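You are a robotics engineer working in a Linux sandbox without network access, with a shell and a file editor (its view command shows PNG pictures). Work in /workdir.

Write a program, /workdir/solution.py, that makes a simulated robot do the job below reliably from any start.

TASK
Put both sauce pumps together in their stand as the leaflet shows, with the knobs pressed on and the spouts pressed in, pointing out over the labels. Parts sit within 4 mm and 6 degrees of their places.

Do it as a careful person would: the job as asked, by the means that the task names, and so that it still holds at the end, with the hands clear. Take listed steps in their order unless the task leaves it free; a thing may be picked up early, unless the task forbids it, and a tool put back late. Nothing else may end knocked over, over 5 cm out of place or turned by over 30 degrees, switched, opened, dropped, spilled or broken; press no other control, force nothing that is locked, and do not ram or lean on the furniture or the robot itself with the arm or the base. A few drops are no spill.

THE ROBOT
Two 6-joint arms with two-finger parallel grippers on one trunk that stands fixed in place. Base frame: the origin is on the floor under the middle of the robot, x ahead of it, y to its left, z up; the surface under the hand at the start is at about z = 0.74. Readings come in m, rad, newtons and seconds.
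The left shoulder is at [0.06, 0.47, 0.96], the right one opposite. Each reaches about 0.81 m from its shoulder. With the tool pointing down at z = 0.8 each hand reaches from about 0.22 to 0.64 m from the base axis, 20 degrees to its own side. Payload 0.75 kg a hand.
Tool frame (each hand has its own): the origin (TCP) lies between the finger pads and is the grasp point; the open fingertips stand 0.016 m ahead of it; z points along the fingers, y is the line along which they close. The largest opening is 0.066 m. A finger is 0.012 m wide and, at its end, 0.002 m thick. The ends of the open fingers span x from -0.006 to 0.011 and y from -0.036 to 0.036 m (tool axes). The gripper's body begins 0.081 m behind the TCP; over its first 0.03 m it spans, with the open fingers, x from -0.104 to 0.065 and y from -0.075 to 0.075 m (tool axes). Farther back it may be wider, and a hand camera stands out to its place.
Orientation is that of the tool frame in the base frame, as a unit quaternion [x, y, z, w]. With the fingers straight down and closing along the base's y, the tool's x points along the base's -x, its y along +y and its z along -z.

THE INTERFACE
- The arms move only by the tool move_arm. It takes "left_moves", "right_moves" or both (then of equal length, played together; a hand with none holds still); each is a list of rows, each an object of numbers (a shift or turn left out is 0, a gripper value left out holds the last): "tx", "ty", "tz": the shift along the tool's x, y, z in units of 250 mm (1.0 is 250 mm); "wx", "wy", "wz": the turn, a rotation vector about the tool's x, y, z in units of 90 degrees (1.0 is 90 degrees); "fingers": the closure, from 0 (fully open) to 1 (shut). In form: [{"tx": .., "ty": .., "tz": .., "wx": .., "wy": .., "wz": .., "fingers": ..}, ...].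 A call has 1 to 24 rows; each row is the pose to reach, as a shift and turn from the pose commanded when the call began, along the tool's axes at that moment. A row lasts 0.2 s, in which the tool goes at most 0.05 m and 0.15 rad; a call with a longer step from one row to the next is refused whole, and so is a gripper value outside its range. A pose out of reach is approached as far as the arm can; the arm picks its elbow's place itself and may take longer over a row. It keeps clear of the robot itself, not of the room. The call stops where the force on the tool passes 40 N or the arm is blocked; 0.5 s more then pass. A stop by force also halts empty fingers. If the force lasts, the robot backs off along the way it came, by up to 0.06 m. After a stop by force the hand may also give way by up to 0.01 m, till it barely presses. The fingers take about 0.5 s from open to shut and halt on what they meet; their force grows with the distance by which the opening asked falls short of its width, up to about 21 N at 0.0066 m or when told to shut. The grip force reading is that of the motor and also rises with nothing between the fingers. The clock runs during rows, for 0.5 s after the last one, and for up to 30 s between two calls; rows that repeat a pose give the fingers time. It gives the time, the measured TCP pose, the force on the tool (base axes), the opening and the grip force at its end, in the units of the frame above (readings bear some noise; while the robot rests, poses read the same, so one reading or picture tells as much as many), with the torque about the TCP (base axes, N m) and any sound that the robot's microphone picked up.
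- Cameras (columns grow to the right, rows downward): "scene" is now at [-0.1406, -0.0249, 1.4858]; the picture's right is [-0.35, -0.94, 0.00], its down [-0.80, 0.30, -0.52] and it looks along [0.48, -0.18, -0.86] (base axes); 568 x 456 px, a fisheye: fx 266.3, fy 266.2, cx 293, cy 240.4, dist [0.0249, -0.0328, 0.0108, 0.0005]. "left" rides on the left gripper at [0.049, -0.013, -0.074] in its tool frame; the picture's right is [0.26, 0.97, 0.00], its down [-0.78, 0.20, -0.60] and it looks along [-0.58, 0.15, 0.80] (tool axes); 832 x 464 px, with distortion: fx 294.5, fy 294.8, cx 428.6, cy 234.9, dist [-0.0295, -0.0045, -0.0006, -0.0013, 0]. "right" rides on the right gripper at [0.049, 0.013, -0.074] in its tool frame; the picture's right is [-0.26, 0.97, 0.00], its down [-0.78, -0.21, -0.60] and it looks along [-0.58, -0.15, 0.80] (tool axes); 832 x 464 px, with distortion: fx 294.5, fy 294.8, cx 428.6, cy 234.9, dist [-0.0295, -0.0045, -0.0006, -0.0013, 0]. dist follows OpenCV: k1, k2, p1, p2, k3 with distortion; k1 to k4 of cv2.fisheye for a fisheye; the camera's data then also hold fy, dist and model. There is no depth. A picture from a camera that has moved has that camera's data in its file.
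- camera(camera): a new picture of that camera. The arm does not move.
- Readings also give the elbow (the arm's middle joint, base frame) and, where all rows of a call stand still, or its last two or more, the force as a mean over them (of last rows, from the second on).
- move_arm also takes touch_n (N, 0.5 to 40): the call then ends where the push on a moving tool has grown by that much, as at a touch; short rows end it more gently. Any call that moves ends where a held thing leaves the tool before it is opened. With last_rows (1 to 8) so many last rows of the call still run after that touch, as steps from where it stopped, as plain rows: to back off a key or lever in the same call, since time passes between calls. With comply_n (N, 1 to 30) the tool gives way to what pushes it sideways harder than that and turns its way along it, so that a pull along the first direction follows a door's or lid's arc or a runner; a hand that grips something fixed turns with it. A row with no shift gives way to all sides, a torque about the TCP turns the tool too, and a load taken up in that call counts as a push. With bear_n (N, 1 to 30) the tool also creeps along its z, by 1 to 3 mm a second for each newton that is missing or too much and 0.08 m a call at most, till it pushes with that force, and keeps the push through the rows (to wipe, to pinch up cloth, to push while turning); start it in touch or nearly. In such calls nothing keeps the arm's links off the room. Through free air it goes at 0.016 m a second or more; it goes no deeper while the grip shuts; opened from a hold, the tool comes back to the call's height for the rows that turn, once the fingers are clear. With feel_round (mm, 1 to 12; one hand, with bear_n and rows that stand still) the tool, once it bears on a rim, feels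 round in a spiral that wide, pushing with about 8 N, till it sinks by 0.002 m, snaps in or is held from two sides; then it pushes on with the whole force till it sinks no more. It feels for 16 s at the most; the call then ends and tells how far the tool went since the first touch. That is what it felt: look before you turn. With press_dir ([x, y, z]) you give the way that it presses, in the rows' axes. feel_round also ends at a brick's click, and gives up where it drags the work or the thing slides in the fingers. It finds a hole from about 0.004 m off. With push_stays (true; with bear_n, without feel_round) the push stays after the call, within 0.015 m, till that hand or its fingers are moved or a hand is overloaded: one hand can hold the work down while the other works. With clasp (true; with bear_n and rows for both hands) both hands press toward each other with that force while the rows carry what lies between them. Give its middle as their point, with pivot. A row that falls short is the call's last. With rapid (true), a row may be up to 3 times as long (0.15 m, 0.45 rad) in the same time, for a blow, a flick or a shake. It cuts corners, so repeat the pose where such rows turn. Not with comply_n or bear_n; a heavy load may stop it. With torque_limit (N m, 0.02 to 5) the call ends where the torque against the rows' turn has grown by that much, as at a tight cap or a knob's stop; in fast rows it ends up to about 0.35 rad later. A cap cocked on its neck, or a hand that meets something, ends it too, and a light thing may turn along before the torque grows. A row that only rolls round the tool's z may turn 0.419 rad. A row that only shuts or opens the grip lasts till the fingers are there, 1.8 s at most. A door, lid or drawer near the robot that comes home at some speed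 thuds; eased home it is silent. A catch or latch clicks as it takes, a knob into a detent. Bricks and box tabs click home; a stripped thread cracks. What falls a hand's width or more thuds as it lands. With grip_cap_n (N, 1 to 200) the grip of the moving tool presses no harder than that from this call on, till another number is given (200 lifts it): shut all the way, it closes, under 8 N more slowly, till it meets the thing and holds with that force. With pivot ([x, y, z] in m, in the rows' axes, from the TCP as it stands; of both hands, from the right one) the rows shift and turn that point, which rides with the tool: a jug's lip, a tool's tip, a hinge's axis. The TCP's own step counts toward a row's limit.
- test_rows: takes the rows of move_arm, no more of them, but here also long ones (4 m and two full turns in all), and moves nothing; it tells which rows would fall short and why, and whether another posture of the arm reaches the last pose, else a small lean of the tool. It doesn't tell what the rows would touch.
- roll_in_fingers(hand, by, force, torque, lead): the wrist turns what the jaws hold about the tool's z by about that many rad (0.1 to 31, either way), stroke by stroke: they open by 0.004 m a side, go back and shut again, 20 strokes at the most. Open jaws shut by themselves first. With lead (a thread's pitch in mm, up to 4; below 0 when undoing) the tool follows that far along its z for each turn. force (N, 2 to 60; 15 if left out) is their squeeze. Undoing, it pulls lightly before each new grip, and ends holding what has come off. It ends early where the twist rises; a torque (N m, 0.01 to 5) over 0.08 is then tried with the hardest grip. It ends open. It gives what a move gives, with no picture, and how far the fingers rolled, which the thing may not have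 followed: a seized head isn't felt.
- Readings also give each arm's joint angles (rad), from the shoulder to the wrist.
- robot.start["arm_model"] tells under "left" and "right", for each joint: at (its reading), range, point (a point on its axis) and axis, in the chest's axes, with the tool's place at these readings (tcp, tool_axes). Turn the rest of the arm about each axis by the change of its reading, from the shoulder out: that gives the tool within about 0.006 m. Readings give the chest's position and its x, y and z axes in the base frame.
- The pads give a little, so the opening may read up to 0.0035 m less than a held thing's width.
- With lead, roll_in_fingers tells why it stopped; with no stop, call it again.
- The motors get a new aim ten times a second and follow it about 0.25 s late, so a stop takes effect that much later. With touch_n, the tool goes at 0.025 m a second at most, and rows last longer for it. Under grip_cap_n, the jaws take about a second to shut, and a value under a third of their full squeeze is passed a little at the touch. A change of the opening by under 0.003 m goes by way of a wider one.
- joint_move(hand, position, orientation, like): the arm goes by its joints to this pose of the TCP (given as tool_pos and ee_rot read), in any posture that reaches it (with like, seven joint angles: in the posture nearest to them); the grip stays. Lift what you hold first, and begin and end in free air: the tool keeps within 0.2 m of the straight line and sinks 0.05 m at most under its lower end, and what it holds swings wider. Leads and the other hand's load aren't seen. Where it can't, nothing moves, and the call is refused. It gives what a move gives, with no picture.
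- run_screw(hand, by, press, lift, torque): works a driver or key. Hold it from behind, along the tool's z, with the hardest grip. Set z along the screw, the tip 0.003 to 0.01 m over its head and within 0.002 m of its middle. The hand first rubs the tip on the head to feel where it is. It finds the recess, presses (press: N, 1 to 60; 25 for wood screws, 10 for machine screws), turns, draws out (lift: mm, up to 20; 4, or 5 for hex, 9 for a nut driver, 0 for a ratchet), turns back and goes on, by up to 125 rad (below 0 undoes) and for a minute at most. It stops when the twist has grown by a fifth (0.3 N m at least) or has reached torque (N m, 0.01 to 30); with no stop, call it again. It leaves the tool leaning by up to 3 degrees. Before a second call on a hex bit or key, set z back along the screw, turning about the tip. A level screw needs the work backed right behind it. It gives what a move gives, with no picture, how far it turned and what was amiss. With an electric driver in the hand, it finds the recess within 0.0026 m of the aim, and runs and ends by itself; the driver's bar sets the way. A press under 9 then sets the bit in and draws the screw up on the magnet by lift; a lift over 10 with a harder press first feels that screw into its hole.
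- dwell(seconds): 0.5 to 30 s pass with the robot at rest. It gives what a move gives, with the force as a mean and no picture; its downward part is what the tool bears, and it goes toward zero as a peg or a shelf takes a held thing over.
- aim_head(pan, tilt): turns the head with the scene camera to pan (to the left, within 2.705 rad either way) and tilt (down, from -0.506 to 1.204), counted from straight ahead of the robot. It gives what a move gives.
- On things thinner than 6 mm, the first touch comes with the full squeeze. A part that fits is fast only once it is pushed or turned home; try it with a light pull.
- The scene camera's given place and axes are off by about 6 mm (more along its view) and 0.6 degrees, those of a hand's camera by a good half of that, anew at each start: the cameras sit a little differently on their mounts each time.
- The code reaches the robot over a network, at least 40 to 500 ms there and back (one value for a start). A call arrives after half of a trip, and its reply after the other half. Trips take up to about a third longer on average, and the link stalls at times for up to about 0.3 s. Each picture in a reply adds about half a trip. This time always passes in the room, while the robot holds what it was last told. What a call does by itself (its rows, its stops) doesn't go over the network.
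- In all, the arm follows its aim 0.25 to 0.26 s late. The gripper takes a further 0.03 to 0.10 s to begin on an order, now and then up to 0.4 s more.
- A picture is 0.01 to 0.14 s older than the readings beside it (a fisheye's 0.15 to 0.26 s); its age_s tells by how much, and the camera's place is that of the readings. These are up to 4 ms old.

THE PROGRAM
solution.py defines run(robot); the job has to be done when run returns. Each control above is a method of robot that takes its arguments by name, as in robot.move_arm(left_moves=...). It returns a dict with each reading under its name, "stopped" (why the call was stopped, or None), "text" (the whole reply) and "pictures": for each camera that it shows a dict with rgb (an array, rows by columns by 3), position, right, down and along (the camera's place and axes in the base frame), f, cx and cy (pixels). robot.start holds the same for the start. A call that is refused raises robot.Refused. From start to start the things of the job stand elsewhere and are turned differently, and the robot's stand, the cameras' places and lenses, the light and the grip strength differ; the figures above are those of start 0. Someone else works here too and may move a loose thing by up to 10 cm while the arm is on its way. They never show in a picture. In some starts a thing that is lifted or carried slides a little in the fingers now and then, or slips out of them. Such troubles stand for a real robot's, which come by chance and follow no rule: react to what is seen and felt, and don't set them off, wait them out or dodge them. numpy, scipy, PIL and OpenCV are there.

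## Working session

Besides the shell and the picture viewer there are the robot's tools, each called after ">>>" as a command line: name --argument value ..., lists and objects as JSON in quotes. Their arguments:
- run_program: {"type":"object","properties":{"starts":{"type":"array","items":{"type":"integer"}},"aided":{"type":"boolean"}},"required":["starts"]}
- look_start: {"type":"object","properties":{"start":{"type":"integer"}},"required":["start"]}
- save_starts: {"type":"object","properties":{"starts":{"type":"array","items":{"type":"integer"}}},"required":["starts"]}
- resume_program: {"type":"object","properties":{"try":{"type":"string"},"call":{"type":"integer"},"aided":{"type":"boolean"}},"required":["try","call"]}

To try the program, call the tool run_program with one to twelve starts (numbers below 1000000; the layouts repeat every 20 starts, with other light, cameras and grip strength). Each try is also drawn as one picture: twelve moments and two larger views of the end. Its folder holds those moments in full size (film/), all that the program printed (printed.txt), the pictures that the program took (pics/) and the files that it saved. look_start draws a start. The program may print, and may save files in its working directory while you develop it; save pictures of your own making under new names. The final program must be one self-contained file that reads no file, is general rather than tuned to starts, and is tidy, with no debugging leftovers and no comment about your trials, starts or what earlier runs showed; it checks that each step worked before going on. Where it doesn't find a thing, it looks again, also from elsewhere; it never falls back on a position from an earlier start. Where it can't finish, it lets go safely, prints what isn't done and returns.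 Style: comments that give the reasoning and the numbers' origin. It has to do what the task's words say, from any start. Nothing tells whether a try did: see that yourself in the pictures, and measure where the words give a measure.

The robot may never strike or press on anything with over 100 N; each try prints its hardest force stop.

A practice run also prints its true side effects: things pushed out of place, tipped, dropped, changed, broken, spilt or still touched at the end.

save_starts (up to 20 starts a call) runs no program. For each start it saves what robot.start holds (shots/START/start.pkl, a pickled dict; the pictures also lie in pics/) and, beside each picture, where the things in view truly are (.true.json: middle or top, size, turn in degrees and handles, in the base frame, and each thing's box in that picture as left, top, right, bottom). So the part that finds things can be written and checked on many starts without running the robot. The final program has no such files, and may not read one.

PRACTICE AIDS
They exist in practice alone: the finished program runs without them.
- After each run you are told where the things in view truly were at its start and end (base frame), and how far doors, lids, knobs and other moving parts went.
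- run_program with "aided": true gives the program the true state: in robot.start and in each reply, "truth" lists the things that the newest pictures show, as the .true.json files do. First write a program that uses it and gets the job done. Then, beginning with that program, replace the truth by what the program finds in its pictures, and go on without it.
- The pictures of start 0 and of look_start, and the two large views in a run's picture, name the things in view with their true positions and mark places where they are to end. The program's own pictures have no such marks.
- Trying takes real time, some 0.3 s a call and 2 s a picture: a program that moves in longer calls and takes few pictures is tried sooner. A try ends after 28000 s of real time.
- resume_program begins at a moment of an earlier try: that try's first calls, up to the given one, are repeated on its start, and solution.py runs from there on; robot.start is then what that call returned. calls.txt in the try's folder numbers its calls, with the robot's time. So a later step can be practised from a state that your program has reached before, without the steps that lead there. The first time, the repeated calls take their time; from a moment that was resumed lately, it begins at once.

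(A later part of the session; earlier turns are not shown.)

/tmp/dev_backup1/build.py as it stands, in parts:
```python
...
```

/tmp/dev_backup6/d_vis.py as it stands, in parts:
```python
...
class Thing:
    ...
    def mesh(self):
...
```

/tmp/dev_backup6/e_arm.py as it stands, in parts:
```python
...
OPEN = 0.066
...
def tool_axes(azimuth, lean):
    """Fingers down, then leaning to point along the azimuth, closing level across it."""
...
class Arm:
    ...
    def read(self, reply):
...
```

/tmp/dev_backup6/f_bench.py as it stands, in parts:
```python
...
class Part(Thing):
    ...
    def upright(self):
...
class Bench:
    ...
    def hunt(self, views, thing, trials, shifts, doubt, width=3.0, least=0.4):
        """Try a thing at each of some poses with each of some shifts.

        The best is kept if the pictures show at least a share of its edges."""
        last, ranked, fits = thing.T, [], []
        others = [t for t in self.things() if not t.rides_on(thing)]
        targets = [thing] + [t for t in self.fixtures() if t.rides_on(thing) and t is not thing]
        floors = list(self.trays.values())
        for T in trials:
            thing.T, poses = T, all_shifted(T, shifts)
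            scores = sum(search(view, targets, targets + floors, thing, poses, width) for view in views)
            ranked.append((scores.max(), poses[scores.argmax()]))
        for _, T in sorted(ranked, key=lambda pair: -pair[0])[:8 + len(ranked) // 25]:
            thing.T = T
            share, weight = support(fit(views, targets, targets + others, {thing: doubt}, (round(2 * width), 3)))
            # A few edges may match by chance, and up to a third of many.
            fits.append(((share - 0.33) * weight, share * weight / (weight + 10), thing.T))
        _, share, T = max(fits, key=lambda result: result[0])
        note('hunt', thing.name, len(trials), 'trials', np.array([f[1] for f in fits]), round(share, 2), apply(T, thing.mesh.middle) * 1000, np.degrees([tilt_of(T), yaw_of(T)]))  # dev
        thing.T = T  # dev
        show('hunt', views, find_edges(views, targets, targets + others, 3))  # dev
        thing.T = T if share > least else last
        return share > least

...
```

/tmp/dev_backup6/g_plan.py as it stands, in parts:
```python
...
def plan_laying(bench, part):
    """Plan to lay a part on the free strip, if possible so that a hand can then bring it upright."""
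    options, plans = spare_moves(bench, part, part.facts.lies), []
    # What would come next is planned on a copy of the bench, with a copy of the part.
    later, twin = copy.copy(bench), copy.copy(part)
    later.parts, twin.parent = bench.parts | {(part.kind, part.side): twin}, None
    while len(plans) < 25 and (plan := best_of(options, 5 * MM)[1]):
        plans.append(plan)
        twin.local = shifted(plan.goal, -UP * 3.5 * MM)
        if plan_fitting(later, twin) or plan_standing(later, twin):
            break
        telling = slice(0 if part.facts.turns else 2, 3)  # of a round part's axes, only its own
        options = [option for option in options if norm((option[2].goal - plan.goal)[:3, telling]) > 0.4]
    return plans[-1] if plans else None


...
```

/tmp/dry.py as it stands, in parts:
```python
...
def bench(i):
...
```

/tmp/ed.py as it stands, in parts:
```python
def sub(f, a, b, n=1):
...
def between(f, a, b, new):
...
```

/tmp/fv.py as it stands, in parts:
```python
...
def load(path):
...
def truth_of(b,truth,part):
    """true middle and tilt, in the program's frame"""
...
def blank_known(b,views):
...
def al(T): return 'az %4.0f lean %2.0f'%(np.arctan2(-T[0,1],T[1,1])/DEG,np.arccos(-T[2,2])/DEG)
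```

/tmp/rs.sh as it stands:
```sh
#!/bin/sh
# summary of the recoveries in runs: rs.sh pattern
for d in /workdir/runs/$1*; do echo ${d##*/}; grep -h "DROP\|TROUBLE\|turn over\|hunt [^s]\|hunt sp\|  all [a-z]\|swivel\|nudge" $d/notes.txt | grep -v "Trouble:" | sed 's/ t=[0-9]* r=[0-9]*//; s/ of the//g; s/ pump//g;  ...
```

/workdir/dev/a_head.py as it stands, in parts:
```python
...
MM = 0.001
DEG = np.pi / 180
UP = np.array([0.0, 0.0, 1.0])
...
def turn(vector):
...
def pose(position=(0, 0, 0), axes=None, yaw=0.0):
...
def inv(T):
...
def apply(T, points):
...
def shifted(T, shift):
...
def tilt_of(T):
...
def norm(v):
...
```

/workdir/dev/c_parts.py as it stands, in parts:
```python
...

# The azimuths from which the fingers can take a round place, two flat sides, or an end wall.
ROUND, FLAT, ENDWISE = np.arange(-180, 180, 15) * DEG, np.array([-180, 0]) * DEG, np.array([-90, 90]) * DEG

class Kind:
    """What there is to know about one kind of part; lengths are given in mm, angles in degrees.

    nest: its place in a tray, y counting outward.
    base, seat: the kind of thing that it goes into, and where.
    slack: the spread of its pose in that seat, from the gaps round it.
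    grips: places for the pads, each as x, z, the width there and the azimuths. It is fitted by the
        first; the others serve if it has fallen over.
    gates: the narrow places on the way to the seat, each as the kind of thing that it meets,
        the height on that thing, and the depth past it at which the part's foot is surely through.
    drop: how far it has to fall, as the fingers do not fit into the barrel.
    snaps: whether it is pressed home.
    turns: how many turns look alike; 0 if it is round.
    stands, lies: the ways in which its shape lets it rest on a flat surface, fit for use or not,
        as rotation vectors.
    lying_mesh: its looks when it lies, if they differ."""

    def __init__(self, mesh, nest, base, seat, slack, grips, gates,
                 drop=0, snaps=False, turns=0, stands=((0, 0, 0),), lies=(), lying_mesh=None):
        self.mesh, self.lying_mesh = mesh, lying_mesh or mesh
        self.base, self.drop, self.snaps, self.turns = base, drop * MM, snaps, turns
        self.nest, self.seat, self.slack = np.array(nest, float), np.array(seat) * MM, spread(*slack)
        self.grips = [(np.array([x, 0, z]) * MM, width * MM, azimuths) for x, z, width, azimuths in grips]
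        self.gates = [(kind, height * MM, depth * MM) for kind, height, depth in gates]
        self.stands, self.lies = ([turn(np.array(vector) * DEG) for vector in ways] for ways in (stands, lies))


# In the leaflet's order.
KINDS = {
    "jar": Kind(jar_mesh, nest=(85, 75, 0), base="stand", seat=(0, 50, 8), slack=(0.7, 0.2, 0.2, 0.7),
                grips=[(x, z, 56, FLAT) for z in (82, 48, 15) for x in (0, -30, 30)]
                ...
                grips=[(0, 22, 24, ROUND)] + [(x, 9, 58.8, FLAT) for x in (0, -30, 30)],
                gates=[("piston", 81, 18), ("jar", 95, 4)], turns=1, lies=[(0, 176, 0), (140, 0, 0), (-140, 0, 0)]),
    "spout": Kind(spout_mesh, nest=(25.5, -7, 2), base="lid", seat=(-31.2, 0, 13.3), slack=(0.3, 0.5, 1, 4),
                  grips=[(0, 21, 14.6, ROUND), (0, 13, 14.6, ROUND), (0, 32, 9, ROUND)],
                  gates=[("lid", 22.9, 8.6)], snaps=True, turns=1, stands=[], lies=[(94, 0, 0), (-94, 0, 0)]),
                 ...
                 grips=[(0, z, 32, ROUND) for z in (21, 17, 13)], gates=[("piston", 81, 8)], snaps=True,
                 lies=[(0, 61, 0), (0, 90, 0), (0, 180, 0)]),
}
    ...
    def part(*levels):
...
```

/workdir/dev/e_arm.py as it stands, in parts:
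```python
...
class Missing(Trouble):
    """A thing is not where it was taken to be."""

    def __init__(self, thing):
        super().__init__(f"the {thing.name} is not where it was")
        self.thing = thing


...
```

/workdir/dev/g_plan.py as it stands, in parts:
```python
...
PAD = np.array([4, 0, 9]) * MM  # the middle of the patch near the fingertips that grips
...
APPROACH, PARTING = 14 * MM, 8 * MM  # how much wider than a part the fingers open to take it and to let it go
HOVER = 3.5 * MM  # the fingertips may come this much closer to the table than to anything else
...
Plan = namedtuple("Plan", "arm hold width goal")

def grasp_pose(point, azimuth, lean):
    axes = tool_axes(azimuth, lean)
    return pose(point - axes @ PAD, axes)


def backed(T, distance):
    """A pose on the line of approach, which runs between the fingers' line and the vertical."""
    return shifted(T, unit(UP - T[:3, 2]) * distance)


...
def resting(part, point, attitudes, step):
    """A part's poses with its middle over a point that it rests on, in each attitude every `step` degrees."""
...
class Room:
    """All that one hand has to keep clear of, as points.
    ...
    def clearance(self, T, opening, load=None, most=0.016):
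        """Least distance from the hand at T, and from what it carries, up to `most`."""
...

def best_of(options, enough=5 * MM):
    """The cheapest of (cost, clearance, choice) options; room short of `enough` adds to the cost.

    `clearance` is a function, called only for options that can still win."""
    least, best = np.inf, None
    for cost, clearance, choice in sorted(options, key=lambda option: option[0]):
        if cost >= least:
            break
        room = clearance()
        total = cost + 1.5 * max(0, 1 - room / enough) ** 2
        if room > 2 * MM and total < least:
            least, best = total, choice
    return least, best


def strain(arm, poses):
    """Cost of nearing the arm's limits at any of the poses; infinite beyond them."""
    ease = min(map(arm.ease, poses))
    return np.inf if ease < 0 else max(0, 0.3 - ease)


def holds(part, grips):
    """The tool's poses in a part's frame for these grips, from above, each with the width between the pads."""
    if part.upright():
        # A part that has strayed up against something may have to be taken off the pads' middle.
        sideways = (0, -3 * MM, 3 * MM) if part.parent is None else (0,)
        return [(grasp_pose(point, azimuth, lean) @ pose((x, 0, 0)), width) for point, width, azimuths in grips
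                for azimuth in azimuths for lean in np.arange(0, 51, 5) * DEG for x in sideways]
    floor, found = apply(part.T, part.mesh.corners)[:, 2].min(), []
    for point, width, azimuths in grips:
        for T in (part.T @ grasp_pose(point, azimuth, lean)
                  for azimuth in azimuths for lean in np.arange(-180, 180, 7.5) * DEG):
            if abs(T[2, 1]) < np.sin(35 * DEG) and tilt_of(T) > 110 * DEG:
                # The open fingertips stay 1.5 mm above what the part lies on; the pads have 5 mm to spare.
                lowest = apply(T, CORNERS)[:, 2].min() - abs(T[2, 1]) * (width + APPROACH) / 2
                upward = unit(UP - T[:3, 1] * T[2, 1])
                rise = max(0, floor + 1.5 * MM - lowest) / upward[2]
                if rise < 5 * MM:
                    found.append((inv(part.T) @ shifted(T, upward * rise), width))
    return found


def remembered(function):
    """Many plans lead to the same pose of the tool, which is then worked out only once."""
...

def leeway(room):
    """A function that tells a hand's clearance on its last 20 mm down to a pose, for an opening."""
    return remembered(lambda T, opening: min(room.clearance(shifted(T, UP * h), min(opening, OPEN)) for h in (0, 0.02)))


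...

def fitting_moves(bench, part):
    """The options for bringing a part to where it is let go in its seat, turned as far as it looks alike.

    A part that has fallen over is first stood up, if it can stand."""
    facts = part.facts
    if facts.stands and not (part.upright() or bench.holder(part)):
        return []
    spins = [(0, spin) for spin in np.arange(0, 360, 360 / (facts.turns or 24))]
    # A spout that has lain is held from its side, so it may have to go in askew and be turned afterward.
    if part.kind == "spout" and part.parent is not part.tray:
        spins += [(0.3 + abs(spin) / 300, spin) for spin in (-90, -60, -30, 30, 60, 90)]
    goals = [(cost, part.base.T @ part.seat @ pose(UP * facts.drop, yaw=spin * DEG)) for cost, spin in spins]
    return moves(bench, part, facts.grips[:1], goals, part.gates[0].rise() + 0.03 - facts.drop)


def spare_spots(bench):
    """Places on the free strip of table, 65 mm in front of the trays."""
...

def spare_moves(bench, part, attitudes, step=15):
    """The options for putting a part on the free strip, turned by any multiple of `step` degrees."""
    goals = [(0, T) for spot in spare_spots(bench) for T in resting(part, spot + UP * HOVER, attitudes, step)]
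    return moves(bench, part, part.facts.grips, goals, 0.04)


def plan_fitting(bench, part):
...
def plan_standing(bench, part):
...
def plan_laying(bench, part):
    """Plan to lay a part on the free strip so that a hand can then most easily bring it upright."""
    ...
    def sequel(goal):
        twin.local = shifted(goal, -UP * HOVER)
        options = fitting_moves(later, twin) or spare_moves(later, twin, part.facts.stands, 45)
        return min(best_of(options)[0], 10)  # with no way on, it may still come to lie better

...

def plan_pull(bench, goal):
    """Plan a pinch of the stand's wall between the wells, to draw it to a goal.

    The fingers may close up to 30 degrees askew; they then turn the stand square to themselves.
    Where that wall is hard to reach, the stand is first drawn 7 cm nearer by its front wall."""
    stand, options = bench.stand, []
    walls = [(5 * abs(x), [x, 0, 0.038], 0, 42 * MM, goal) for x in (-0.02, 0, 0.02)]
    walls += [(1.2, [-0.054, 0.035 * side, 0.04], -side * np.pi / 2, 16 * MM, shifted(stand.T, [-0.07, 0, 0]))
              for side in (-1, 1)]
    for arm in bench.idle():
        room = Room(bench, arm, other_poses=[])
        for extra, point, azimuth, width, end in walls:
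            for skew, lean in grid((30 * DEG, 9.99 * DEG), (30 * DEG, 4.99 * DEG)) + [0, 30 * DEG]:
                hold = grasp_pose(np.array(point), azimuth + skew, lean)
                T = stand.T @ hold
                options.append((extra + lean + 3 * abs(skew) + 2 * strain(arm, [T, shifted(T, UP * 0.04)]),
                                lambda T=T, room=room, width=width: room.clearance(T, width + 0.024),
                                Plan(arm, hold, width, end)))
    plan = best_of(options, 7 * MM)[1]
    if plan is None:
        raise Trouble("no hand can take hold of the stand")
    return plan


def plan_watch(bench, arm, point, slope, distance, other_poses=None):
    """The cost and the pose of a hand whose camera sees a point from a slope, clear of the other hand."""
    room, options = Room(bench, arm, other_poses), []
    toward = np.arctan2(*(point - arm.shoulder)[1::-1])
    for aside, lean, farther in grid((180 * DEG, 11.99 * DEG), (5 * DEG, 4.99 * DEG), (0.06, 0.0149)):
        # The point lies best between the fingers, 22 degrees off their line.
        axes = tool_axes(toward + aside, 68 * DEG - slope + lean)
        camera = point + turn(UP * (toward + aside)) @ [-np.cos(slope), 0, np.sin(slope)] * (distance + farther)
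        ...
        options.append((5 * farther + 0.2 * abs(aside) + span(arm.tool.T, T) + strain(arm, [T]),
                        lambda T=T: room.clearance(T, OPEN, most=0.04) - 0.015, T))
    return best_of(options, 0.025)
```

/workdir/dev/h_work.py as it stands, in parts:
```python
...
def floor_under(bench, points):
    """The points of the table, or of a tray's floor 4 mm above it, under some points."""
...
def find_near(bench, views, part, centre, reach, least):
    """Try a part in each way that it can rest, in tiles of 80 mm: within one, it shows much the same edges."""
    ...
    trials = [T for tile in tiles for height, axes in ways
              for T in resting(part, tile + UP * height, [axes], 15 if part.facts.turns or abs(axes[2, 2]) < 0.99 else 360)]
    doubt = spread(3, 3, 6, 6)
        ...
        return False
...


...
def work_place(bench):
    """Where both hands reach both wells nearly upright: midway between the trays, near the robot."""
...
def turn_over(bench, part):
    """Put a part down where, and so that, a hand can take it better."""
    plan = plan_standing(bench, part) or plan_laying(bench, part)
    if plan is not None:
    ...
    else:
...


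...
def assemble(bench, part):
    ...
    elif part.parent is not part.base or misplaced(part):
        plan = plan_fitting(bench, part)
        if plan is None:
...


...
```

View /tmp/m.png

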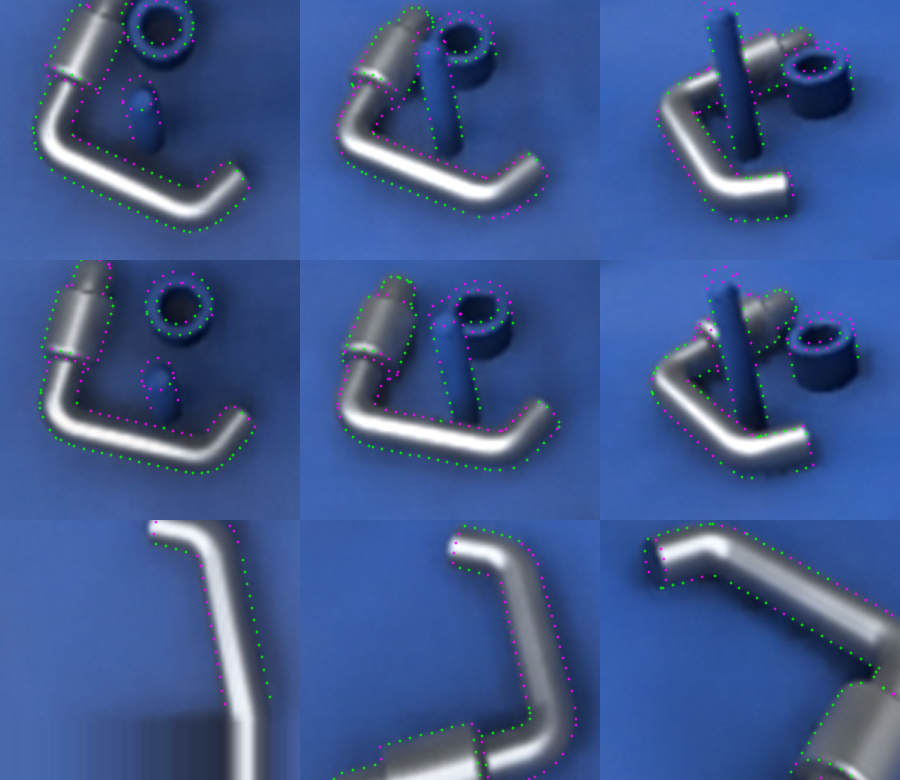

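```bash
cd /workdir; export OMP_NUM_THREADS=1; cat > /tmp/e55.py <<'EOF'
exec(open('/tmp/ed.py').read())
between('c_parts.py','# The azimuths from which','class Kind','''def turned_about(axis, *angles):
    return [turn(np.eye(3)[axis] * angle * DEG) for angle in angles]


# How the fingers, which unturned close along y, can be turned to take a round place, two flat sides,
# an end wall, or the nozzle by its upper and lower side.
ROUND, FLAT, ENDWISE = turned_about(2, *range(-180, 180, 15)), turned_about(2, -180, 0), turned_about(2, -90, 90)
NOZZLE = turned_about(0, -90, 90)


''')
sub('c_parts.py','the width there and the azimuths. It is','the width there and the turns. It is')
sub('c_parts.py','width * MM, azimuths) for x, z, width, azimuths in grips]','width * MM, ways) for x, z, width, ways in grips]')
sub('c_parts.py','''grips=[(0, 21, 14.6, ROUND), (0, 13, 14.6, ROUND), (0, 32, 9, ROUND)],''','''grips=[(0, z, 14.6, ROUND) for z in (21, 13)] + [(x, 41.8, 9, NOZZLE) for x in (-14, -23, -32)],''')
between('g_plan.py','def grasp_pose','def backed','''def grasp_pose(point, way, lean):
    """The tool's pose with its pads at a point, leaning by an angle and then turned some way."""
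    axes = way @ tool_axes(0, lean)
    return pose(point - axes @ PAD, axes)


''')
sub('g_plan.py','''(grasp_pose(point, azimuth, lean) @ pose((x, 0, 0)), width) for point, width, azimuths in grips
                for azimuth in azimuths for lean''','''(grasp_pose(point, way, lean) @ pose((x, 0, 0)), width) for point, width, ways in grips
                for way in ways for lean''')
sub('g_plan.py','''    for point, width, azimuths in grips:
        for T in (part.T @ grasp_pose(point, azimuth, lean)
                  for azimuth in azimuths for lean in np.arange(-180, 180, 7.5) * DEG):''','''    for point, width, ways in grips:
        for T in (part.T @ grasp_pose(point, way, lean) for way in ways for lean in np.arange(-180, 180, 7.5) * DEG):''')
sub('g_plan.py','grasp_pose(np.array(point), azimuth + skew, lean)','grasp_pose(np.array(point), turn(UP * (azimuth + skew)), lean)')
EOF
python /tmp/e55.py
cat > /tmp/f8.py <<'EOF'
exec(open('/tmp/fv.py').read())
ofit=fit
for RE in ((6,3),(6,6,3),(9,5,3)):
  def fit(v,t,th,free,reaches=(8,3),e=None): return ofit(v,t,th,free,RE,e)
  for c in sys.argv[1:]:
    b,views,point,truth=load(f'/workdir/runs/{c}.pkl'); part=[p for p in b.parts.values() if p.lost][0]; tr=truth_of(b,truth,part)
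    blank_known(b,views); t0=time.time()
    ok=find_near(b,views,part,floor_under(b,tr[0]+[.011,.013,0]),0,.4); print(RE,c,ok,'%.1f'%(time.time()-t0))
    if RE==(9,5,3):
        part.lost=False
        for f in (plan_fitting,plan_laying):
            p=f(b,part); print(f.__name__,p and (p.arm.side,al(part.T@p.hold),apply(p.hold,PAD)*1000,Room(b,p.arm,[]).clearance(shifted(part.T@p.hold,UP*HOVER),p.width+APPROACH)))
EOF
V=1 python /tmp/f8.py 027_start48/views0375 027_start48/views0410 027_start50/views0429 | cut -c1-150
```

```text
    hunt spout of the yellow pump 96 trials [0.42 0.26 0.24 0.26 0.28 0.23 0.18 0.19 0.15 0.16 0.19] 0.42 [ 547.54 -299.98  753.92] [95.18 72.55]
    hunt spout of the yellow pump 27 trials [0.54 0.46 0.48 0.47 0.45 0.35 0.29 0.27 0.3 ] 0.54 [ 547.97 -300.13  750.12] [94.33 73.34]
(6, 3) 027_start48/views0375 True 3.1
    hunt spout of the yellow pump 96 trials [0.33 0.39 0.23 0.17 0.21 0.22 0.24 0.19 0.22 0.23 0.24] 0.39 [ 553.87 -293.39  750.83] [89.62 80.58]
    hunt spout of the yellow pump 27 trials [0.5  0.5  0.44 0.42 0.29 0.34 0.28 0.32 0.34] 0.5 [ 551.14 -294.86  749.88] [95.59 84.13]
(6, 3) 027_start48/views0410 True 3.1
    hunt spout of the red pump 96 trials [0.43 0.44 0.18 0.23 0.18 0.16 0.12 0.18 0.21 0.13 0.12] 0.44 [538.82 296.62 749.92] [  93.19 -173.58]
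    hunt spout of the red pump 27 trials [0.47 0.4  0.43 0.3  0.37 0.39 0.38 0.42 0.29] 0.47 [538.95 296.72 749.8 ] [  92.71 -172.98]
(6, 3) 027_start50/views0429 True 3.7
    hunt spout of the yellow pump 96 trials [0.45 0.25 0.23 0.25 0.26 0.24 0.19 0.18 0.17 0.14 0.19] 0.45 [ 547.45 -299.97  753.66] [94.97 72.37]
    hunt spout of the yellow pump 27 trials [0.52 0.47 0.45 0.48 0.47 0.4  0.33 0.34 0.27] 0.52 [ 548.   -300.16  749.88] [94.13 73.55]
(6, 6, 3) 027_start48/views0375 True 3.7
    hunt spout of the yellow pump 96 trials [0.35 0.38 0.3  0.26 0.2  0.23 0.24 0.2  0.21 0.22 0.2 ] 0.38 [ 553.7  -293.53  751.12] [89.71 81.23]
    hunt spout of the yellow pump 27 trials [0.45 0.48 0.42 0.42 0.42 0.35 0.42 0.33 0.37] 0.48 [ 551.36 -294.4   747.51] [93.79 84.3 ]
(6, 6, 3) 027_start48/views0410 True 3.5
    hunt spout of the red pump 96 trials [0.44 0.45 0.21 0.24 0.18 0.16 0.15 0.17 0.21 0.12 0.13] 0.45 [538.94 296.77 749.96] [  92.98 -173.29]
    hunt spout of the red pump 27 trials [0.45 0.4  0.45 0.38 0.33 0.37 0.39 0.43 0.3 ] 0.45 [538.96 296.64 749.76] [  92.7  -173.19]
(6, 6, 3) 027_start50/views0429 True 5.3
    hunt spout of the yellow pump 96 trials [0.52 0.46 0.22 0.26 0.3  0.24 0.18 0.19 0.16 0.15 0.17] 0.52 [ 548.07 -300.11  749.81] [94.19 73.48]
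    hunt spout of the yellow pump 27 trials [0.52 0.49 0.46 0.45 0.44 0.51 0.45 0.4  0.46] 0.52 [ 548.02 -300.16  749.93] [94.23 73.51]
(9, 5, 3) 027_start48/views0375 True 3.4
plan_fitting None
plan_laying ('right', 'az  -19 lean 27', array([ 2.48, -4.3 , 12.6 ]), np.float64(0.003275932906175926))
    hunt spout of the yellow pump 96 trials [0.51 0.51 0.3  0.18 0.21 0.24 0.24 0.17 0.21 0.23 0.22] 0.51 [ 551.16 -294.66  749.58] [94.09 83.74]
    hunt spout of the yellow pump 27 trials [0.52 0.46 0.44 0.4  0.38 0.39 0.5  0.52 0.46] 0.52 [ 551.11 -294.79  749.8 ] [94.42 84.03]
(9, 5, 3) 027_start48/views0410 True 3.5
plan_fitting None
plan_laying ('right', 'az   -7 lean 15', array([ 0.63, -2.33, 20.81]), np.float64(0.002488833364654513))
    hunt spout of the red pump 96 trials [0.45 0.49 0.23 0.24 0.21 0.15 0.13 0.16 0.2  0.13 0.14] 0.49 [538.87 296.96 750.17] [  93.16 -173.18]
    hunt spout of the red pump 27 trials [0.47 0.42 0.4  0.47 0.45 0.41 0.37 0.32 0.29] 0.47 [538.95 296.76 749.74] [  92.44 -172.86]
(9, 5, 3) 027_start50/views0429 True 4.1
plan_fitting ('left', 'az  -84 lean 27', array([ 1.16, -4.32, 20.81]), np.float64(0.004315600694021559))
plan_laying ('left', 'az  -83 lean  5', array([ 0.  , -1.56, 20.93]), np.float64(0.004332450852922064))
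```

```bash
cd /workdir; export OMP_NUM_THREADS=1; cat > /tmp/e56.py <<'EOF'
exec(open('/tmp/ed.py').read())
sub('f_bench.py','(round(2 * width), 3)','(round(3 * width), 5, 3)')
sub('g_plan.py','''        return min(best_of(options)[0], 10)  # with no way on, it may still come to lie better''','''        # Where no way on shows, it is at least brought nearer to upright.
        return min(best_of(options)[0], 10 + 3 * tilt_of(goal))''')
EOF
python /tmp/e56.py; sed -i 's/att=part.facts.lies\[:int(sys.argv\[4\]) if len(sys.argv)>4 else 9\]/att=part.facts.lies[eval(sys.argv[4]) if len(sys.argv)>4 else slice(9)]/' /tmp/cov.py; cat /tmp/f3.py
(timeout 560 python /tmp/cov.py jar,lid 8 3 > /tmp/o1.txt 2>&1 &); timeout 300 python /tmp/cov.py knob 6 1 "slice(2,3)";  timeout 250 python /tmp/cov.py barrel 4 1 "slice(1,2)"; cat /tmp/o1.txt
```

```text
exec(open('/tmp/fv.py').read())
if os.environ.get('X'): exec(open(os.environ['X']).read())
LAST=[]
def note(*a):
    LAST.append(a)
    if V: print('    ',*a)
k0,k1=map(int,sys.argv[2].split(',')) if len(sys.argv)>2 else (0,1)
for n,(f,key) in enumerate(cases(sys.argv[1])):
    if n%k1!=k0: continue
    b,views,point,truth=load(f); part=b.parts[key]; c,tilt=truth_of(b,truth,part); t0=time.time(); part.parent=None; LAST.clear()
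    blank_known(b,views); ok=find_near(b,views,part,point,0,.6) or find_near(b,views,part,point,.08,.4)
    print(n,f[23:-4],key[0],len(views),ok,'true tilt',tilt,'| %.0f'%(tilt_of(part.T)/DEG),np.round((apply(part.T,part.mesh.middle)-c)*1000),[l[5] for l in LAST],'%.0fs'%(time.time()-t0),flush=True)
   jar 2 left - [72.87 64.04 28.  ] tilt 90 axis az 45
   jar 4 left LLLL [100.72  46.23  47.5 ] tilt 180 axis az 19
   jar 1 right LSSS [ 94.45 -89.44  47.5 ] tilt 180 axis az -170
   jar 2 left - [90.22 81.24 28.  ] tilt 90 axis az -89
   jar 0 left - [48.14 59.99 28.  ] tilt 90 axis az -112
```

```bash
cd /workdir; pkill -f cov.py; for f in runs/01[5-9]*/notes.txt runs/02[0-4]*/notes.txt; do awk -v f=${f:5:11} '/DROP|left the tool/{d=NR} /TROUBLE.*(jar|lid|barrel|stand|knob|spring|piston|ball|spout).* is not where/{ if (NR-d>25 || d==0) {m=$0; sub(/ t=[0-9]* r=[0-9]*/,"",m); w=1} } /hunt/{h=$0; sub(/.*trials \[[^]]*\]/,"",h)} /=====|stand off/{ if (w) {print f, m, h; w=0} }' $f; done | sed 's/ is not where it was//; s/TROUBLE//; s/  */ /g' | cut -c1-150 | head -30
```

```text
018_start10 [36] 0 the jar of the red pump [626.05 330.46 743.92] [ 0.05 -0.6 ]
018_start14 [66] 0 the jar of the yellow pump [ 600.12 -399.34 744.31] [ 1.89 -2.83]
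018_start15 [139] 0 the barrel of the yellow pump [ 673.92 -326.94 743.76] [0.35 0.43]
018_start16 [68] 0 the jar of the yellow pump [ 626.12 -421.42 743.03] [ 0.64 177.16]
018_start17 [402] 3 the spring of the yellow pump [ 319.57 -318.61 751.29] [93.32 12.02]
018_start17 [444] 4 the spring of the yellow pump [ 276.77 -343.24 751.72] [89.23 18.77]
018_start18 [372] 2 the spring of the yellow pump [ 290.6 -321.46 739.64] [ 0.61 -0.24]
020_start10 [370] 0 the lid of the yellow pump [ 553.98 -358.66 743.71] [ 0.09 -7.51]
021_start23 [387] 0 the lid of the yellow pump [ 516.82 -398.06 743.98] [ 0.12 -5.39]
021_start27 [18] 0 the stand [548.44 -22.04 740. ] [ 0. -0.26]
021_start31 [37] 0 the jar of the red pump [609.51 324.57 743.68] [ 0.16 178.43]
022_start37 [218] 1 the ball of the yellow pump [ 534.24 -259.26 744.15] [ 0.23 -0.11]
022_start38 [42] 0 the jar of the red pump [296.27 -42.98 738.95] [ 0.24 -59.8 ]
022_start38 [62] 1 the jar of the red pump [296.14 228.09 739.39] [ 0.18 -44.77]
022_start38 [82] 2 the jar of the red pump [296.51 92.77 739. ] [ 0.27 -60.02]
022_start38 [103] 3 the jar of the red pump [295.78 228.27 739.12] [ 0.13 135.03]
022_start38 [123] 4 the jar of the red pump [297.89 91.64 739.1 ] [ 0.24 -59.92]
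022_start38 [147] 5 the jar of the red pump [295.91 228.91 739.36] [ 0.16 -44.96]
022_start38 [167] 6 the jar of the red pump [294.89 93.98 738.83] [ 0.29 119.88]
024_start45 [367] 1 the piston of the yellow pump 0.71 [294.3 95.26 748.89] [ 96.91 -157.71]
024_start46 [294] 1 the spring of the yellow pump 0.44 [456.08 -45.78 757.39] [2.45 0.23]
024_start58 [396] 1 the piston of the yellow pump 0.81 [231.31 54.14 750.43] [95.76 53.52]
024_start58 [408] 2 the piston of the yellow pump 0.68 [229.72 54.85 751.81] [96.25 26. ]
024_start58 [420] 3 the piston of the yellow pump 0.68 [229.45 54.84 752. ] [ 96.56 -39.85]
024_start58 [432] 4 the piston of the yellow pump 0.67 [229.54 55.02 752.15] [96.65 39.16]
024_start58 [445] 5 the piston of the yellow pump 0.68 [229.4 54.95 752. ] [ 96.9 -43.97]
024_start58 [457] 6 the piston of the yellow pump 0.65 [229.13 55.24 752.59] [95.57 90.69]
024_start58 [469] 7 the piston of the yellow pump 0.65 [229.51 54.84 751.99] [96.24 73.44]
024_start58 [481] 8 the piston of the yellow pump 0.69 [229.58 54.83 751.95] [ 96.93 -46.08]
024_start58 [493] 9 the piston of the yellow pump 0.67 [229.71 54.7 751.77] [ 96.43 -41.31]
```

```bash
cd /workdir; export OMP_NUM_THREADS=1; cat > /tmp/e57.py <<'EOF'
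exec(open('/tmp/ed.py').read())
between('g_plan.py','def best_of','def strain','''def best_of(options):
    """The least total cost among (cost, surcharge, choice) options, and that choice.

    `surcharge` is a function, as it is slow: it is called only for options that can still win."""
    least, best = np.inf, None
    for cost, surcharge, choice in sorted(options, key=lambda option: option[0]):
        if cost >= least:
            break
        total = cost + surcharge()
        if total < least:
            least, best = total, choice
    return least, best


def crowding(clearance, enough):
    """Cost of having less room than enough; infinite below the 2 mm that a hand may be off."""
    return 1.5 * max(0, 1 - clearance / enough) ** 2 if clearance > 2 * MM else np.inf


''')
between('g_plan.py','def leeway','def fitting_moves','''def tightness(room, T, opening):
    """Cost of the lack of room on a hand's last 20 mm down to a pose."""
    return crowding(min(room.clearance(shifted(T, UP * h), min(opening, OPEN)) for h in (0, 0.02)), 5 * MM)


def moves(bench, part, grips, goals, rise, stages=()):
    """The options for taking a part by one of some grips to one of the (cost, pose) goals.

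    The part has to pass the poses in `stages`, and to come down to its goal from `rise` above it."""
    holder, options = bench.holder(part), []
    spared = UP * HOVER * (not part.upright())
    choices = [(inv(part.T) @ holder.tool.T, holder.width)] if holder else holds(part, grips)
    for arm in [holder] if holder else bench.arms.values():
        cost = remembered(functools.partial(awkwardness, arm))
        before, after = (remembered(functools.partial(tightness, Room(bench, arm, [], without)))
                         for without in (None, part))
        for hold, width in choices:
            T = part.T @ hold
            # Fingers that close askew roll the part, and one held far from its middle may swing.
            first = 0 if holder else cost(T, 0.05) + abs(T[2, 1]) + 5 * norm(apply(hold, PAD) - part.mesh.middle)
            if first < np.inf and not holder:
                first += max([before(shifted(T, spared), width + APPROACH)] + [after(S @ hold, width) for S in stages])
            for extra, goal in goals if first < np.inf else []:
                end = goal @ hold
                if (last := cost(end, rise)) < np.inf:
                    options.append((first + extra + last, functools.partial(after, end, width + PARTING),
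                                    Plan(arm, hold, width, goal)))
    return options


''')
between('g_plan.py','def spare_moves','def plan_pull','''def spare_moves(bench, part, attitudes, step):
    """The options for putting a part on the free strip, turned by any multiple of `step` degrees."""
    goals = [(0, T) for spot in spare_spots(bench) for T in resting(part, spot + UP * HOVER, attitudes, step)]
    return moves(bench, part, part.facts.grips, goals, 0.04) if goals else []


def looking_ahead(bench, part, options):
    """These options, each surcharged with the cost of the best move that could follow it."""
    # That move is planned on a copy of the bench, with a copy of the part.
    later, twin = copy.copy(bench), copy.copy(part)
    later.parts, twin.parent = bench.parts | {(part.kind, part.side): twin}, None

    @remembered
    def sequel(goal):
        twin.local = shifted(goal, -UP * HOVER)
        standing = [] if twin.upright() else spare_moves(later, twin, part.facts.stands, 30)
        return min(best_of(fitting_moves(later, twin) + standing)[0], 4)  # no single move costs so much

    def both(surcharge, goal):
        return np.inf if surcharge() == np.inf else surcharge() + sequel(goal)

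    return [(cost, functools.partial(both, surcharge, plan.goal), plan) for cost, surcharge, plan in options]


def plan_turning(bench, part):
    """Plan to put a part on the free strip, as near upright as can be, so that a hand can take it better."""
    facts = part.facts
    standing = spare_moves(bench, part, facts.stands, 15)
    # A round part that stands can be taken from any side.
    plan = best_of(looking_ahead(bench, part, standing) if facts.turns else standing)[1]
    for axes in facts.lies:
        plan = plan or best_of(looking_ahead(bench, part, spare_moves(bench, part, [axes], 30)))[1]
    return plan


''')
sub('g_plan.py','''lambda T=T, room=room, width=width: room.clearance(T, width + 0.024),''','''lambda T=T, room=room, wide=width + 0.024: crowding(room.clearance(T, wide), 7 * MM),''')
sub('g_plan.py','best_of(options, 7 * MM)[1]','best_of(options)[1]')
sub('g_plan.py','''lambda T=T: room.clearance(T, OPEN, most=0.04) - 0.015, T))
    return best_of(options, 0.025)''','''lambda T=T: crowding(room.clearance(T, OPEN, most=0.04) - 0.015, 0.025), T))
    return best_of(options)''')
sub('h_work.py','plan_standing(bench, part) or plan_laying(bench, part)','plan_turning(bench, part)')
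sub('h_work.py','plan = plan_fitting(bench, part)','plan = best_of(fitting_moves(bench, part))[1]')
sub('c_parts.py','lies=[(0, 176, 0), (140, 0, 0), (-140, 0, 0)]','lies=[(140, 0, 0), (-140, 0, 0), (0, 176, 0)]')
EOF
python /tmp/e57.py
python - <<'EOF'
s=open('/tmp/cov.py').read()
i=s.index("        if plan_fitting"); j=s.index("        chain+='-'")
s=s[:i]+'''        if best_of(fitting_moves(b,part))[1]: chain+='F'; break
        p=plan_turning(b,part)
        if p:
            part.local=shifted(p.goal,-UP*.0035)
            if kind=='spring' and part.T[2,2]<-.9: part.local=resting(part,floor_under(b,apply(p.goal,part.mesh.middle)),[np.eye(3)],360)[0]
            chain+='S' if part.upright() else 'L%.0f'%(tilt_of(part.T)/DEG); continue
'''+s[j:]
s=s.replace("T=resting(part,fl,[turn(UP*rng.uniform(0,6.3))@A],360)[0]","T=resting(part,fl,[turn(UP*(rng.uniform(0,6.3) if A[2,2]<.99 else rng.normal(0,.2)))@A],360)[0]")
open('/tmp/cov.py','w').write(s)
EOF
(timeout 400 python /tmp/cov.py jar,lid 40 3 "slice(0)" > /tmp/o1.txt 2>&1 &); timeout 250 python /tmp/cov.py knob 3 1 "slice(2,3)";  timeout 150 python /tmp/cov.py spout 10 2; cat /tmp/o1.txt
```

```text
spout {'L94F': 5, 'F': 5} 5s each
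jar {'F': 39, 'SF': 1} 1s each
lid {'F': 40} 4s each
```

```bash
cd /workdir; export OMP_NUM_THREADS=1; (timeout 500 python /tmp/dry2.py all 0 1 2 3 4 5 6 7 8 9 > /tmp/dryA2.txt 2>&1 &); cat > /tmp/kn.py <<'EOF'
exec(open('/tmp/dry.py').read().split("if __name__")[0]); exec(open('/workdir/dev/h_work.py').read())
def note(*a): pass
b=bench(8); b.stand.T=work_place(b); part=b.parts['knob','right']
for p in b.parts.values():
    if p is part: break
    p.parent,p.local=p.base,p.seat
part.parent=None; part.local=resting(part,np.array([.516,.197,.744]),[part.facts.lies[2]],360)[0]
t0=time.time(); o=spare_moves(b,part,part.facts.stands,15); print(len(o),time.time()-t0,flush=True)
for A in part.facts.lies[:2]:
    t0=time.time(); o=spare_moves(b,part,[A],30); print(len(o),time.time()-t0,flush=True)
    t0=time.time(); c,p=best_of(o); print(c,time.time()-t0,flush=True)
    t0=time.time(); c,p=best_of(looking_ahead(b,part,o)); print(c,time.time()-t0,flush=True)
EOF
timeout 400 python /tmp/kn.py;  diff <(grep " plan " /tmp/dryA.txt | cut -d[ -f1) <(grep " plan " /tmp/dryA2.txt| cut -d[ -f1) | head -40
```

```text
0 3.7060635089874268
0 3.664727210998535
inf 1.7642974853515625e-05
inf 0.00011205673217773438
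88 3.7562508583068848
inf 0.30591797828674316
inf 0.00046443939208984375
1,160d0
< jar of the red pump plan left lean 20.0 
< jar of the yellow pump plan right lean 15.0 
< barrel of the red pump plan left lean 30.0 
< barrel of the yellow pump plan right lean 30.0 
< ball of the red pump plan left lean 10.0 
< ball of the yellow pump plan right lean 0.0 
< spring of the red pump plan left lean 10.0 
< spring of the yellow pump plan right lean 0.0 
< piston of the red pump plan right lean 30.0 
< piston of the yellow pump plan left lean 35.0 
< lid of the red pump plan left lean 15.0 
< lid of the yellow pump plan right lean 0.0 
< spout of the red pump plan left lean 15.0 
< spout of the yellow pump plan right lean 10.0 
< knob of the red pump plan right lean 15.0 
< knob of the yellow pump plan left lean 35.0 
< jar of the red pump plan left lean 20.0 
< jar of the yellow pump plan right lean 15.0 
< barrel of the red pump plan left lean 30.0 
< barrel of the yellow pump plan right lean 25.0 
< ball of the red pump plan left lean 10.0 
< ball of the yellow pump plan right lean 0.0 
< spring of the red pump plan left lean 15.0 
< spring of the yellow pump plan right lean 0.0 
< piston of the red pump plan right lean 25.0 
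< piston of the yellow pump plan left lean 35.0 
< lid of the red pump plan left lean 15.0 
< lid of the yellow pump plan right lean 0.0 
< spout of the red pump plan left lean 15.0 
< spout of the yellow pump plan right lean 5.0 
< knob of the red pump plan right lean 10.0 
< knob of the yellow pump plan left lean 40.0 
< jar of the red pump plan left lean 20.0 
< jar of the yellow pump plan right lean 5.0 
< barrel of the red pump plan left lean 30.0 
< barrel of the yellow pump plan right lean 15.0 
< ball of the red pump plan left lean 10.0 
< ball of the yellow pump plan right lean 0.0 
< spring of the red pump plan left lean 15.0 
```

```bash
cd /workdir; export OMP_NUM_THREADS=1; cat > /tmp/e58.py <<'EOF'
exec(open('/tmp/ed.py').read())
between('g_plan.py','def plan_turning','def plan_pull','''def plan_turning(bench, part):
    """Plan to put a part on the free strip, as near upright as can be, so that a hand can take it better."""
    for attitudes in [part.facts.stands, *([axes] for axes in part.facts.lies)]:
        # A round part on its end can be taken from any side; any other has to point a suitable way.
        if any(map(part.facts.points_somewhere, attitudes)):
            options = looking_ahead(bench, part, spare_moves(bench, part, attitudes, 30))
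        else:
            options = spare_moves(bench, part, attitudes, 15)
        if plan := best_of(options)[1]:
            return plan
    return None


''')
sub('c_parts.py','''for ways in (stands, lies))
''','''for ways in (stands, lies))

    def points_somewhere(self, axes):
        """Whether, in this attitude, it looks different as it is turned on the table."""
        return self.turns > 0 or abs(axes[2, 2]) < 0.99
''')
sub('h_work.py','15 if part.facts.turns or abs(axes[2, 2]) < 0.99 else 360','15 if part.facts.points_somewhere(axes) else 360')
sub('c_parts.py','lies=[(0, 61, 0), (0, 90, 0), (0, 180, 0)]','lies=[(0, 61, 0), (0, 90, 0), (0, 105, 0), (0, 180, 0)]')
EOF
python /tmp/e58.py; sed -i "s/            chain+='S' if/            if kind=='knob' and 100<tilt_of(part.T)\/DEG<110: part.local=resting(part,floor_under(b,apply(p.goal,part.mesh.middle)),[part.T[:3,:3]@turn([0,-15*DEG,0])],360)[0]\n            chain+='S' if/" /tmp/cov.py
timeout 400 python /tmp/cov.py knob 3 1 "slice(2,3)"; paste <(grep " plan " /tmp/dryA.txt | cut -d[ -f1) <(grep " plan " /tmp/dryA2.txt| cut -d[ -f1) | awk '$9!=$18 || $7!=$16 {print $1,$4,$7,$9,$16,$18}' | head -40; grep -v " plan " /tmp/dryA2.txt | grep -i "no \|error\|room"; wc -l /tmp/dryA2.txt
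```

```text
knob {'L61SF': 3} 102s each
200 /tmp/dryA2.txt
```

```bash
cd /workdir; ls runs/027_start48/state* runs/027_start50/state*; cat > /tmp/res.sh <<'EOF'
#!/bin/bash
# res.sh run call scenario seed
cd /workdir; printf "/workdir/runs/$1/state%04d.pkl" $2 > dev/resume.txt; echo "SCEN = $3; SEED = $4" > /tmp/scen.py; python dev/build.py dev /tmp/drop2.py /tmp/scen.py; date
EOF
chmod +x /tmp/res.sh; sed -n '350,356p' runs/027_start48/calls.txt | cut -c1-100
```

```text
runs/027_start48/state0033.pkl
runs/027_start48/state0064.pkl
runs/027_start48/state0125.pkl
runs/027_start48/state0168.pkl
runs/027_start48/state0214.pkl
runs/027_start48/state0293.pkl
runs/027_start48/state0354.pkl
runs/027_start48/state0544.pkl
runs/027_start50/state0033.pkl
runs/027_start50/state0062.pkl
runs/027_start50/state0151.pkl
runs/027_start50/state0200.pkl
runs/027_start50/state0273.pkl
runs/027_start50/state0350.pkl
runs/027_start50/state0409.pkl
runs/027_start50/state0596.pkl
350 545.5 s move_arm
351 546.6 s move_arm
352 548.8 s move_arm
353 549.0 s camera
354 549.3 s camera
355 552.9 s move_arm
356 556.6 s move_arm
```

```bash
/tmp/res.sh 027_start48 354 "[('spout','r',.05),('knob','r',.05)]" 2; cd /workdir; export OMP_NUM_THREADS=1; (timeout 1500 python /tmp/f3.py '02[34]*' > /tmp/o3.txt 2>&1 &)
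```

```text
2262 lines
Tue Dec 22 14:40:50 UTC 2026
```

>>> resume_program --try "027_start48" --call 354 --aided true

```text
start 48: the program ran to its end; ended at 975 s after 221 calls; force stops 0; side effects: none; picture: runs/028_start48/film.png
truly, at the start (base frame, m): pump stand middle [0.506, -0.03, 0.765], turned -93.0 degrees; red jar middle [0.66, 0.3, 0.791], turned -90.0 degrees; pump barrel middle [0.685, 0.225, 0.788], turned -90.0 degrees; valve ball middle [0.465, 0.15, 0.762], turned -90.0 degrees; pump spring middle [0.54, 0.15, 0.762], turned -90.0 degrees; red piston middle [0.64, -0.242, 0.784], turned -92.0 degrees; pump lid middle [0.515, 0.3, 0.756], turned -90.0 degrees; yellow jar middle [0.62, -0.391, 0.791], turned -92.0 degrees; pump barrel middle [0.647, -0.317, 0.788], turned -92.0 degrees; valve ball middle [0.43, -0.235, 0.762], turned -92.0 degrees; pump spring middle [0.505, -0.237, 0.762], turned -92.0 degrees; yellow piston middle [0.675, 0.15, 0.784], turned -90.0 degrees; pump lid middle [0.475, -0.387, 0.756], turned -92.0 degrees; pump spout middle [0.579, 0.218, 0.77], turned -90.0 degrees; red knob middle [0.438, -0.303, 0.756], turned -92.0 degrees; pump spout middle [0.541, -0.307, 0.77], turned -92.0 degrees
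truly, at the end (base frame, m): pump stand middle [0.409, -0.045, 0.765], turned -92.0 degrees; red jar middle [0.66, 0.3, 0.791], turned -90.0 degrees; pump barrel middle [0.685, 0.225, 0.788], turned -90.0 degrees; valve ball middle [0.465, 0.15, 0.762], turned -90.0 degrees; pump spring middle [0.54, 0.15, 0.762], turned -90.0 degrees; red piston middle [0.639, -0.241, 0.784], turned -92.0 degrees; pump lid middle [0.465, 0.296, 0.756], turned -89.0 degrees; yellow jar middle [0.407, -0.095, 0.795], turned -92.0 degrees; yellow piston middle [0.407, -0.095, 0.85], turned 176.0 degrees; pump lid middle [0.407, -0.096, 0.848], turned -93.0 degrees; pump spout middle [0.579, 0.218, 0.77], turned -90.0 degrees; red knob middle [0.437, -0.303, 0.756], turned -92.0 degrees; pump spout middle [0.355, -0.094, 0.873], turned -91.0 degrees; yellow knob middle [0.407, -0.095, 0.894], turned 48.0 degrees; sauce pump set parts tray middle [0.537, -0.318, 0.762], turned -92.0 degrees; sauce pump set parts tray middle [0.575, 0.23, 0.762], turned -90.0 degrees
spout right 0.05 ok
knob right 0.05 ok
```

```bash
cd /workdir; sh /tmp/rs.sh 028 70; cut -c1-130 /tmp/o3.txt | sed 's/np.float64//g; s/  */ /g; s/views//'
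```

```text
028_start48
[363] DROP spout yellow [562.82 -302.86 786.06] tilt 3
[366] TROUBLE 0 the spout yellow missing
 all spout [524 -322 750] t92
[375] hunt spout yellow 27 0.49 [527.93 -313.65 749.92] [96.73 -32.19]
[383] TROUBLE 1 the spout yellow missing
 all spout [577 -322 761] t101
[394] hunt spout yellow 27 0.46 [584.89 -310.66 755.73] [105.62 -90.93]
[394] turn over right [0.32 -0.2 0.75] [94. 30. 16.5 3.5] [-0. 1.22 12.65]
[412] TROUBLE 2 the spout yellow missing
 all spout [307 -236 746] t92
[421] hunt spout yellow 27 0.64 [308.99 -230.92 741.6 ] [88.56 30.44]
[452] TROUBLE 3 the spout yellow does not sit right
[461] swivel right [0.69 0.26 0.14 1.09 -1.57 61.33]
[481] DROP knob yellow [471.83 221.99 787.35] tilt 3
[484] TROUBLE 0 the knob yellow missing
 all yellow knob [492 170 756] t180
[493] hunt knob yellow 27 0.79 [489.19 177.92 755.79] [179.39 159.46]
[493] turn over left [0.34 0.22 0.76] [105. -120. 14.71 60. ] [0. 0. 13.]
[511] TROUBLE 1 the knob yellow missing
 all yellow knob [339 217 754] t62
[520] hunt knob yellow 27 0.85 [334.35 221.92 752.07] [61.74 55.13]
[520] turn over left [0.34 0.3 0.74] [0. 135. 24.85 37.5 ] [-0. 0. 13.]
[539] TROUBLE 2 the knob yellow missing
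[548] hunt knob yellow 1 0.87 [342.28 299.21 751. ] [0.98 -0.91]
0 43/0055 lid 3 True true tilt 0 | 2 [ 2. -1. 1.] [(0.71), (0.71)] 4s
1 43/0086 spout 3 True true tilt 6 | 6 [ 4. -1. -1.] [(0.71), (0.7)] 2s
2 43/0167 spout 3 True true tilt 92 | 93 [-0. 0. -1.] [(0.37), (0.59), (0.37), (0.59
3 43/0186 spring 3 True true tilt 0 | 3 [-0. 0. -1.] [(0.75), (0.75)] 2s
4 43/0205 lid 3 True true tilt 0 | 1 [-4. 0. -1.] [(0.78), (0.78)] 4s
5 43/0223 barrel 2 True true tilt 0 | 0 [-4. 1. -0.] [(0.71), (0.7)] 1s
6 43/0250 ball 3 False true tilt 26 | 0 [ 0. -0. -1.] [(0.69), (0.04), (0.69), (0.04)
7 43/0281 piston 2 True true tilt 0 | 1 [-1. 1. 0.] [(0.72), (0.72)] 1s
8 44/0078 spout 3 True true tilt 1 | 0 [-0. 0. -1.] [(0.76), (0.75)] 2s
9 44/0125 barrel 2 True true tilt 0 | 0 [-2. 1. 0.] [(0.73), (0.71)] 1s
10 44/0149 barrel 3 True true tilt 0 | 0 [ 1. -1. -1.] [(0.67), (0.67)] 1s
11 44/0173 knob 3 True true tilt 180 | 179 [ 0. -1. -0.] [(0.46), (0.48), (0.8), (0.7
12 44/0197 piston 2 True true tilt 0 | 0 [-1. 1. 0.] [(0.83), (0.82)] 1s
13 44/0239 spout 3 True true tilt 1 | 0 [ 1. -0. -1.] [(0.79), (0.79)] 2s
14 44/0295 ball 3 True true tilt 38 | 2 [-0. -2. -0.] [(0.53), (0.58), (0.53), (0.58)
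15 44/0321 ball 3 True true tilt 139 | 4 [-1. 0. -0.] [(0.0), (0.8), (0.8)] 1s
16 53/0058 ball 3 True true tilt 51 | 1 [-3. -0. 0.] [(0.67), (0.7)] 0s
17 53/0078 spout 3 True true tilt 110 | 109 [ 1. -2. -0.] [(0.44), (0.45), (0.44), (0
18 53/0115 barrel 2 True true tilt 0 | 0 [-4. 2. -0.] [(0.71), (0.71)] 1s
19 53/0143 knob 3 True true tilt 180 | 178 [ 2. -2. -0.] [(0.74), (0.75)] 2s
20 53/0175 spring 3 True true tilt 90 | 91 [ 4. -0. -1.] [(0.54), (0.57), (0.57), (0.
21 53/0288 piston 2 True true tilt 0 | 0 [ 1. -0. 1.] [(0.72), (0.73)] 1s
22 53/0345 spring 3 True true tilt 0 | 2 [ 1. -1. -1.] [(0.72), (0.74)] 2s
23 53/0369 barrel 3 True true tilt 0 | 0 [ 4. -0. -0.] [(0.55), (0.56), (0.55), (0.56
24 58/0096 spout 3 True true tilt 1 | 1 [ 1. 0. -2.] [(0.71), (0.73)] 2s
25 58/0210 piston 2 True true tilt 103 | 103 [ 4. 0. -1.] [(0.79), (0.8)] 1s
26 58/0291 spring 3 True true tilt 90 | 89 [-0. 0. 0.] [(0.54), (0.55), (0.53), (0.
27 45/0059 jar 2 True true tilt 0 | 0 [2. 0. 0.] [(0.79), (0.79)] 2s
28 45/0349 piston 2 True true tilt 96 | 94 [ 1. 1. -0.] [(0.03), (0.73), (0.74)] 4s
29 46/0272 spring 3 True true tilt 90 | 92 [ 1. -1. -1.] [(0.59), (0.54), (0.56), (0.
30 47/0224 ball 3 False true tilt -1 | 17 [444. 172. 805.] [(0.02), (0.1)] 1s
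31 58/0240 ball 3 True true tilt 96 | 1 [-1. -1. -1.] [(0.66), (0.66)] 0s
32 58/0367 piston 2 True true tilt 96 | 96 [ 2. -1. -1.] [(0.44), (0.77)] 1s
```

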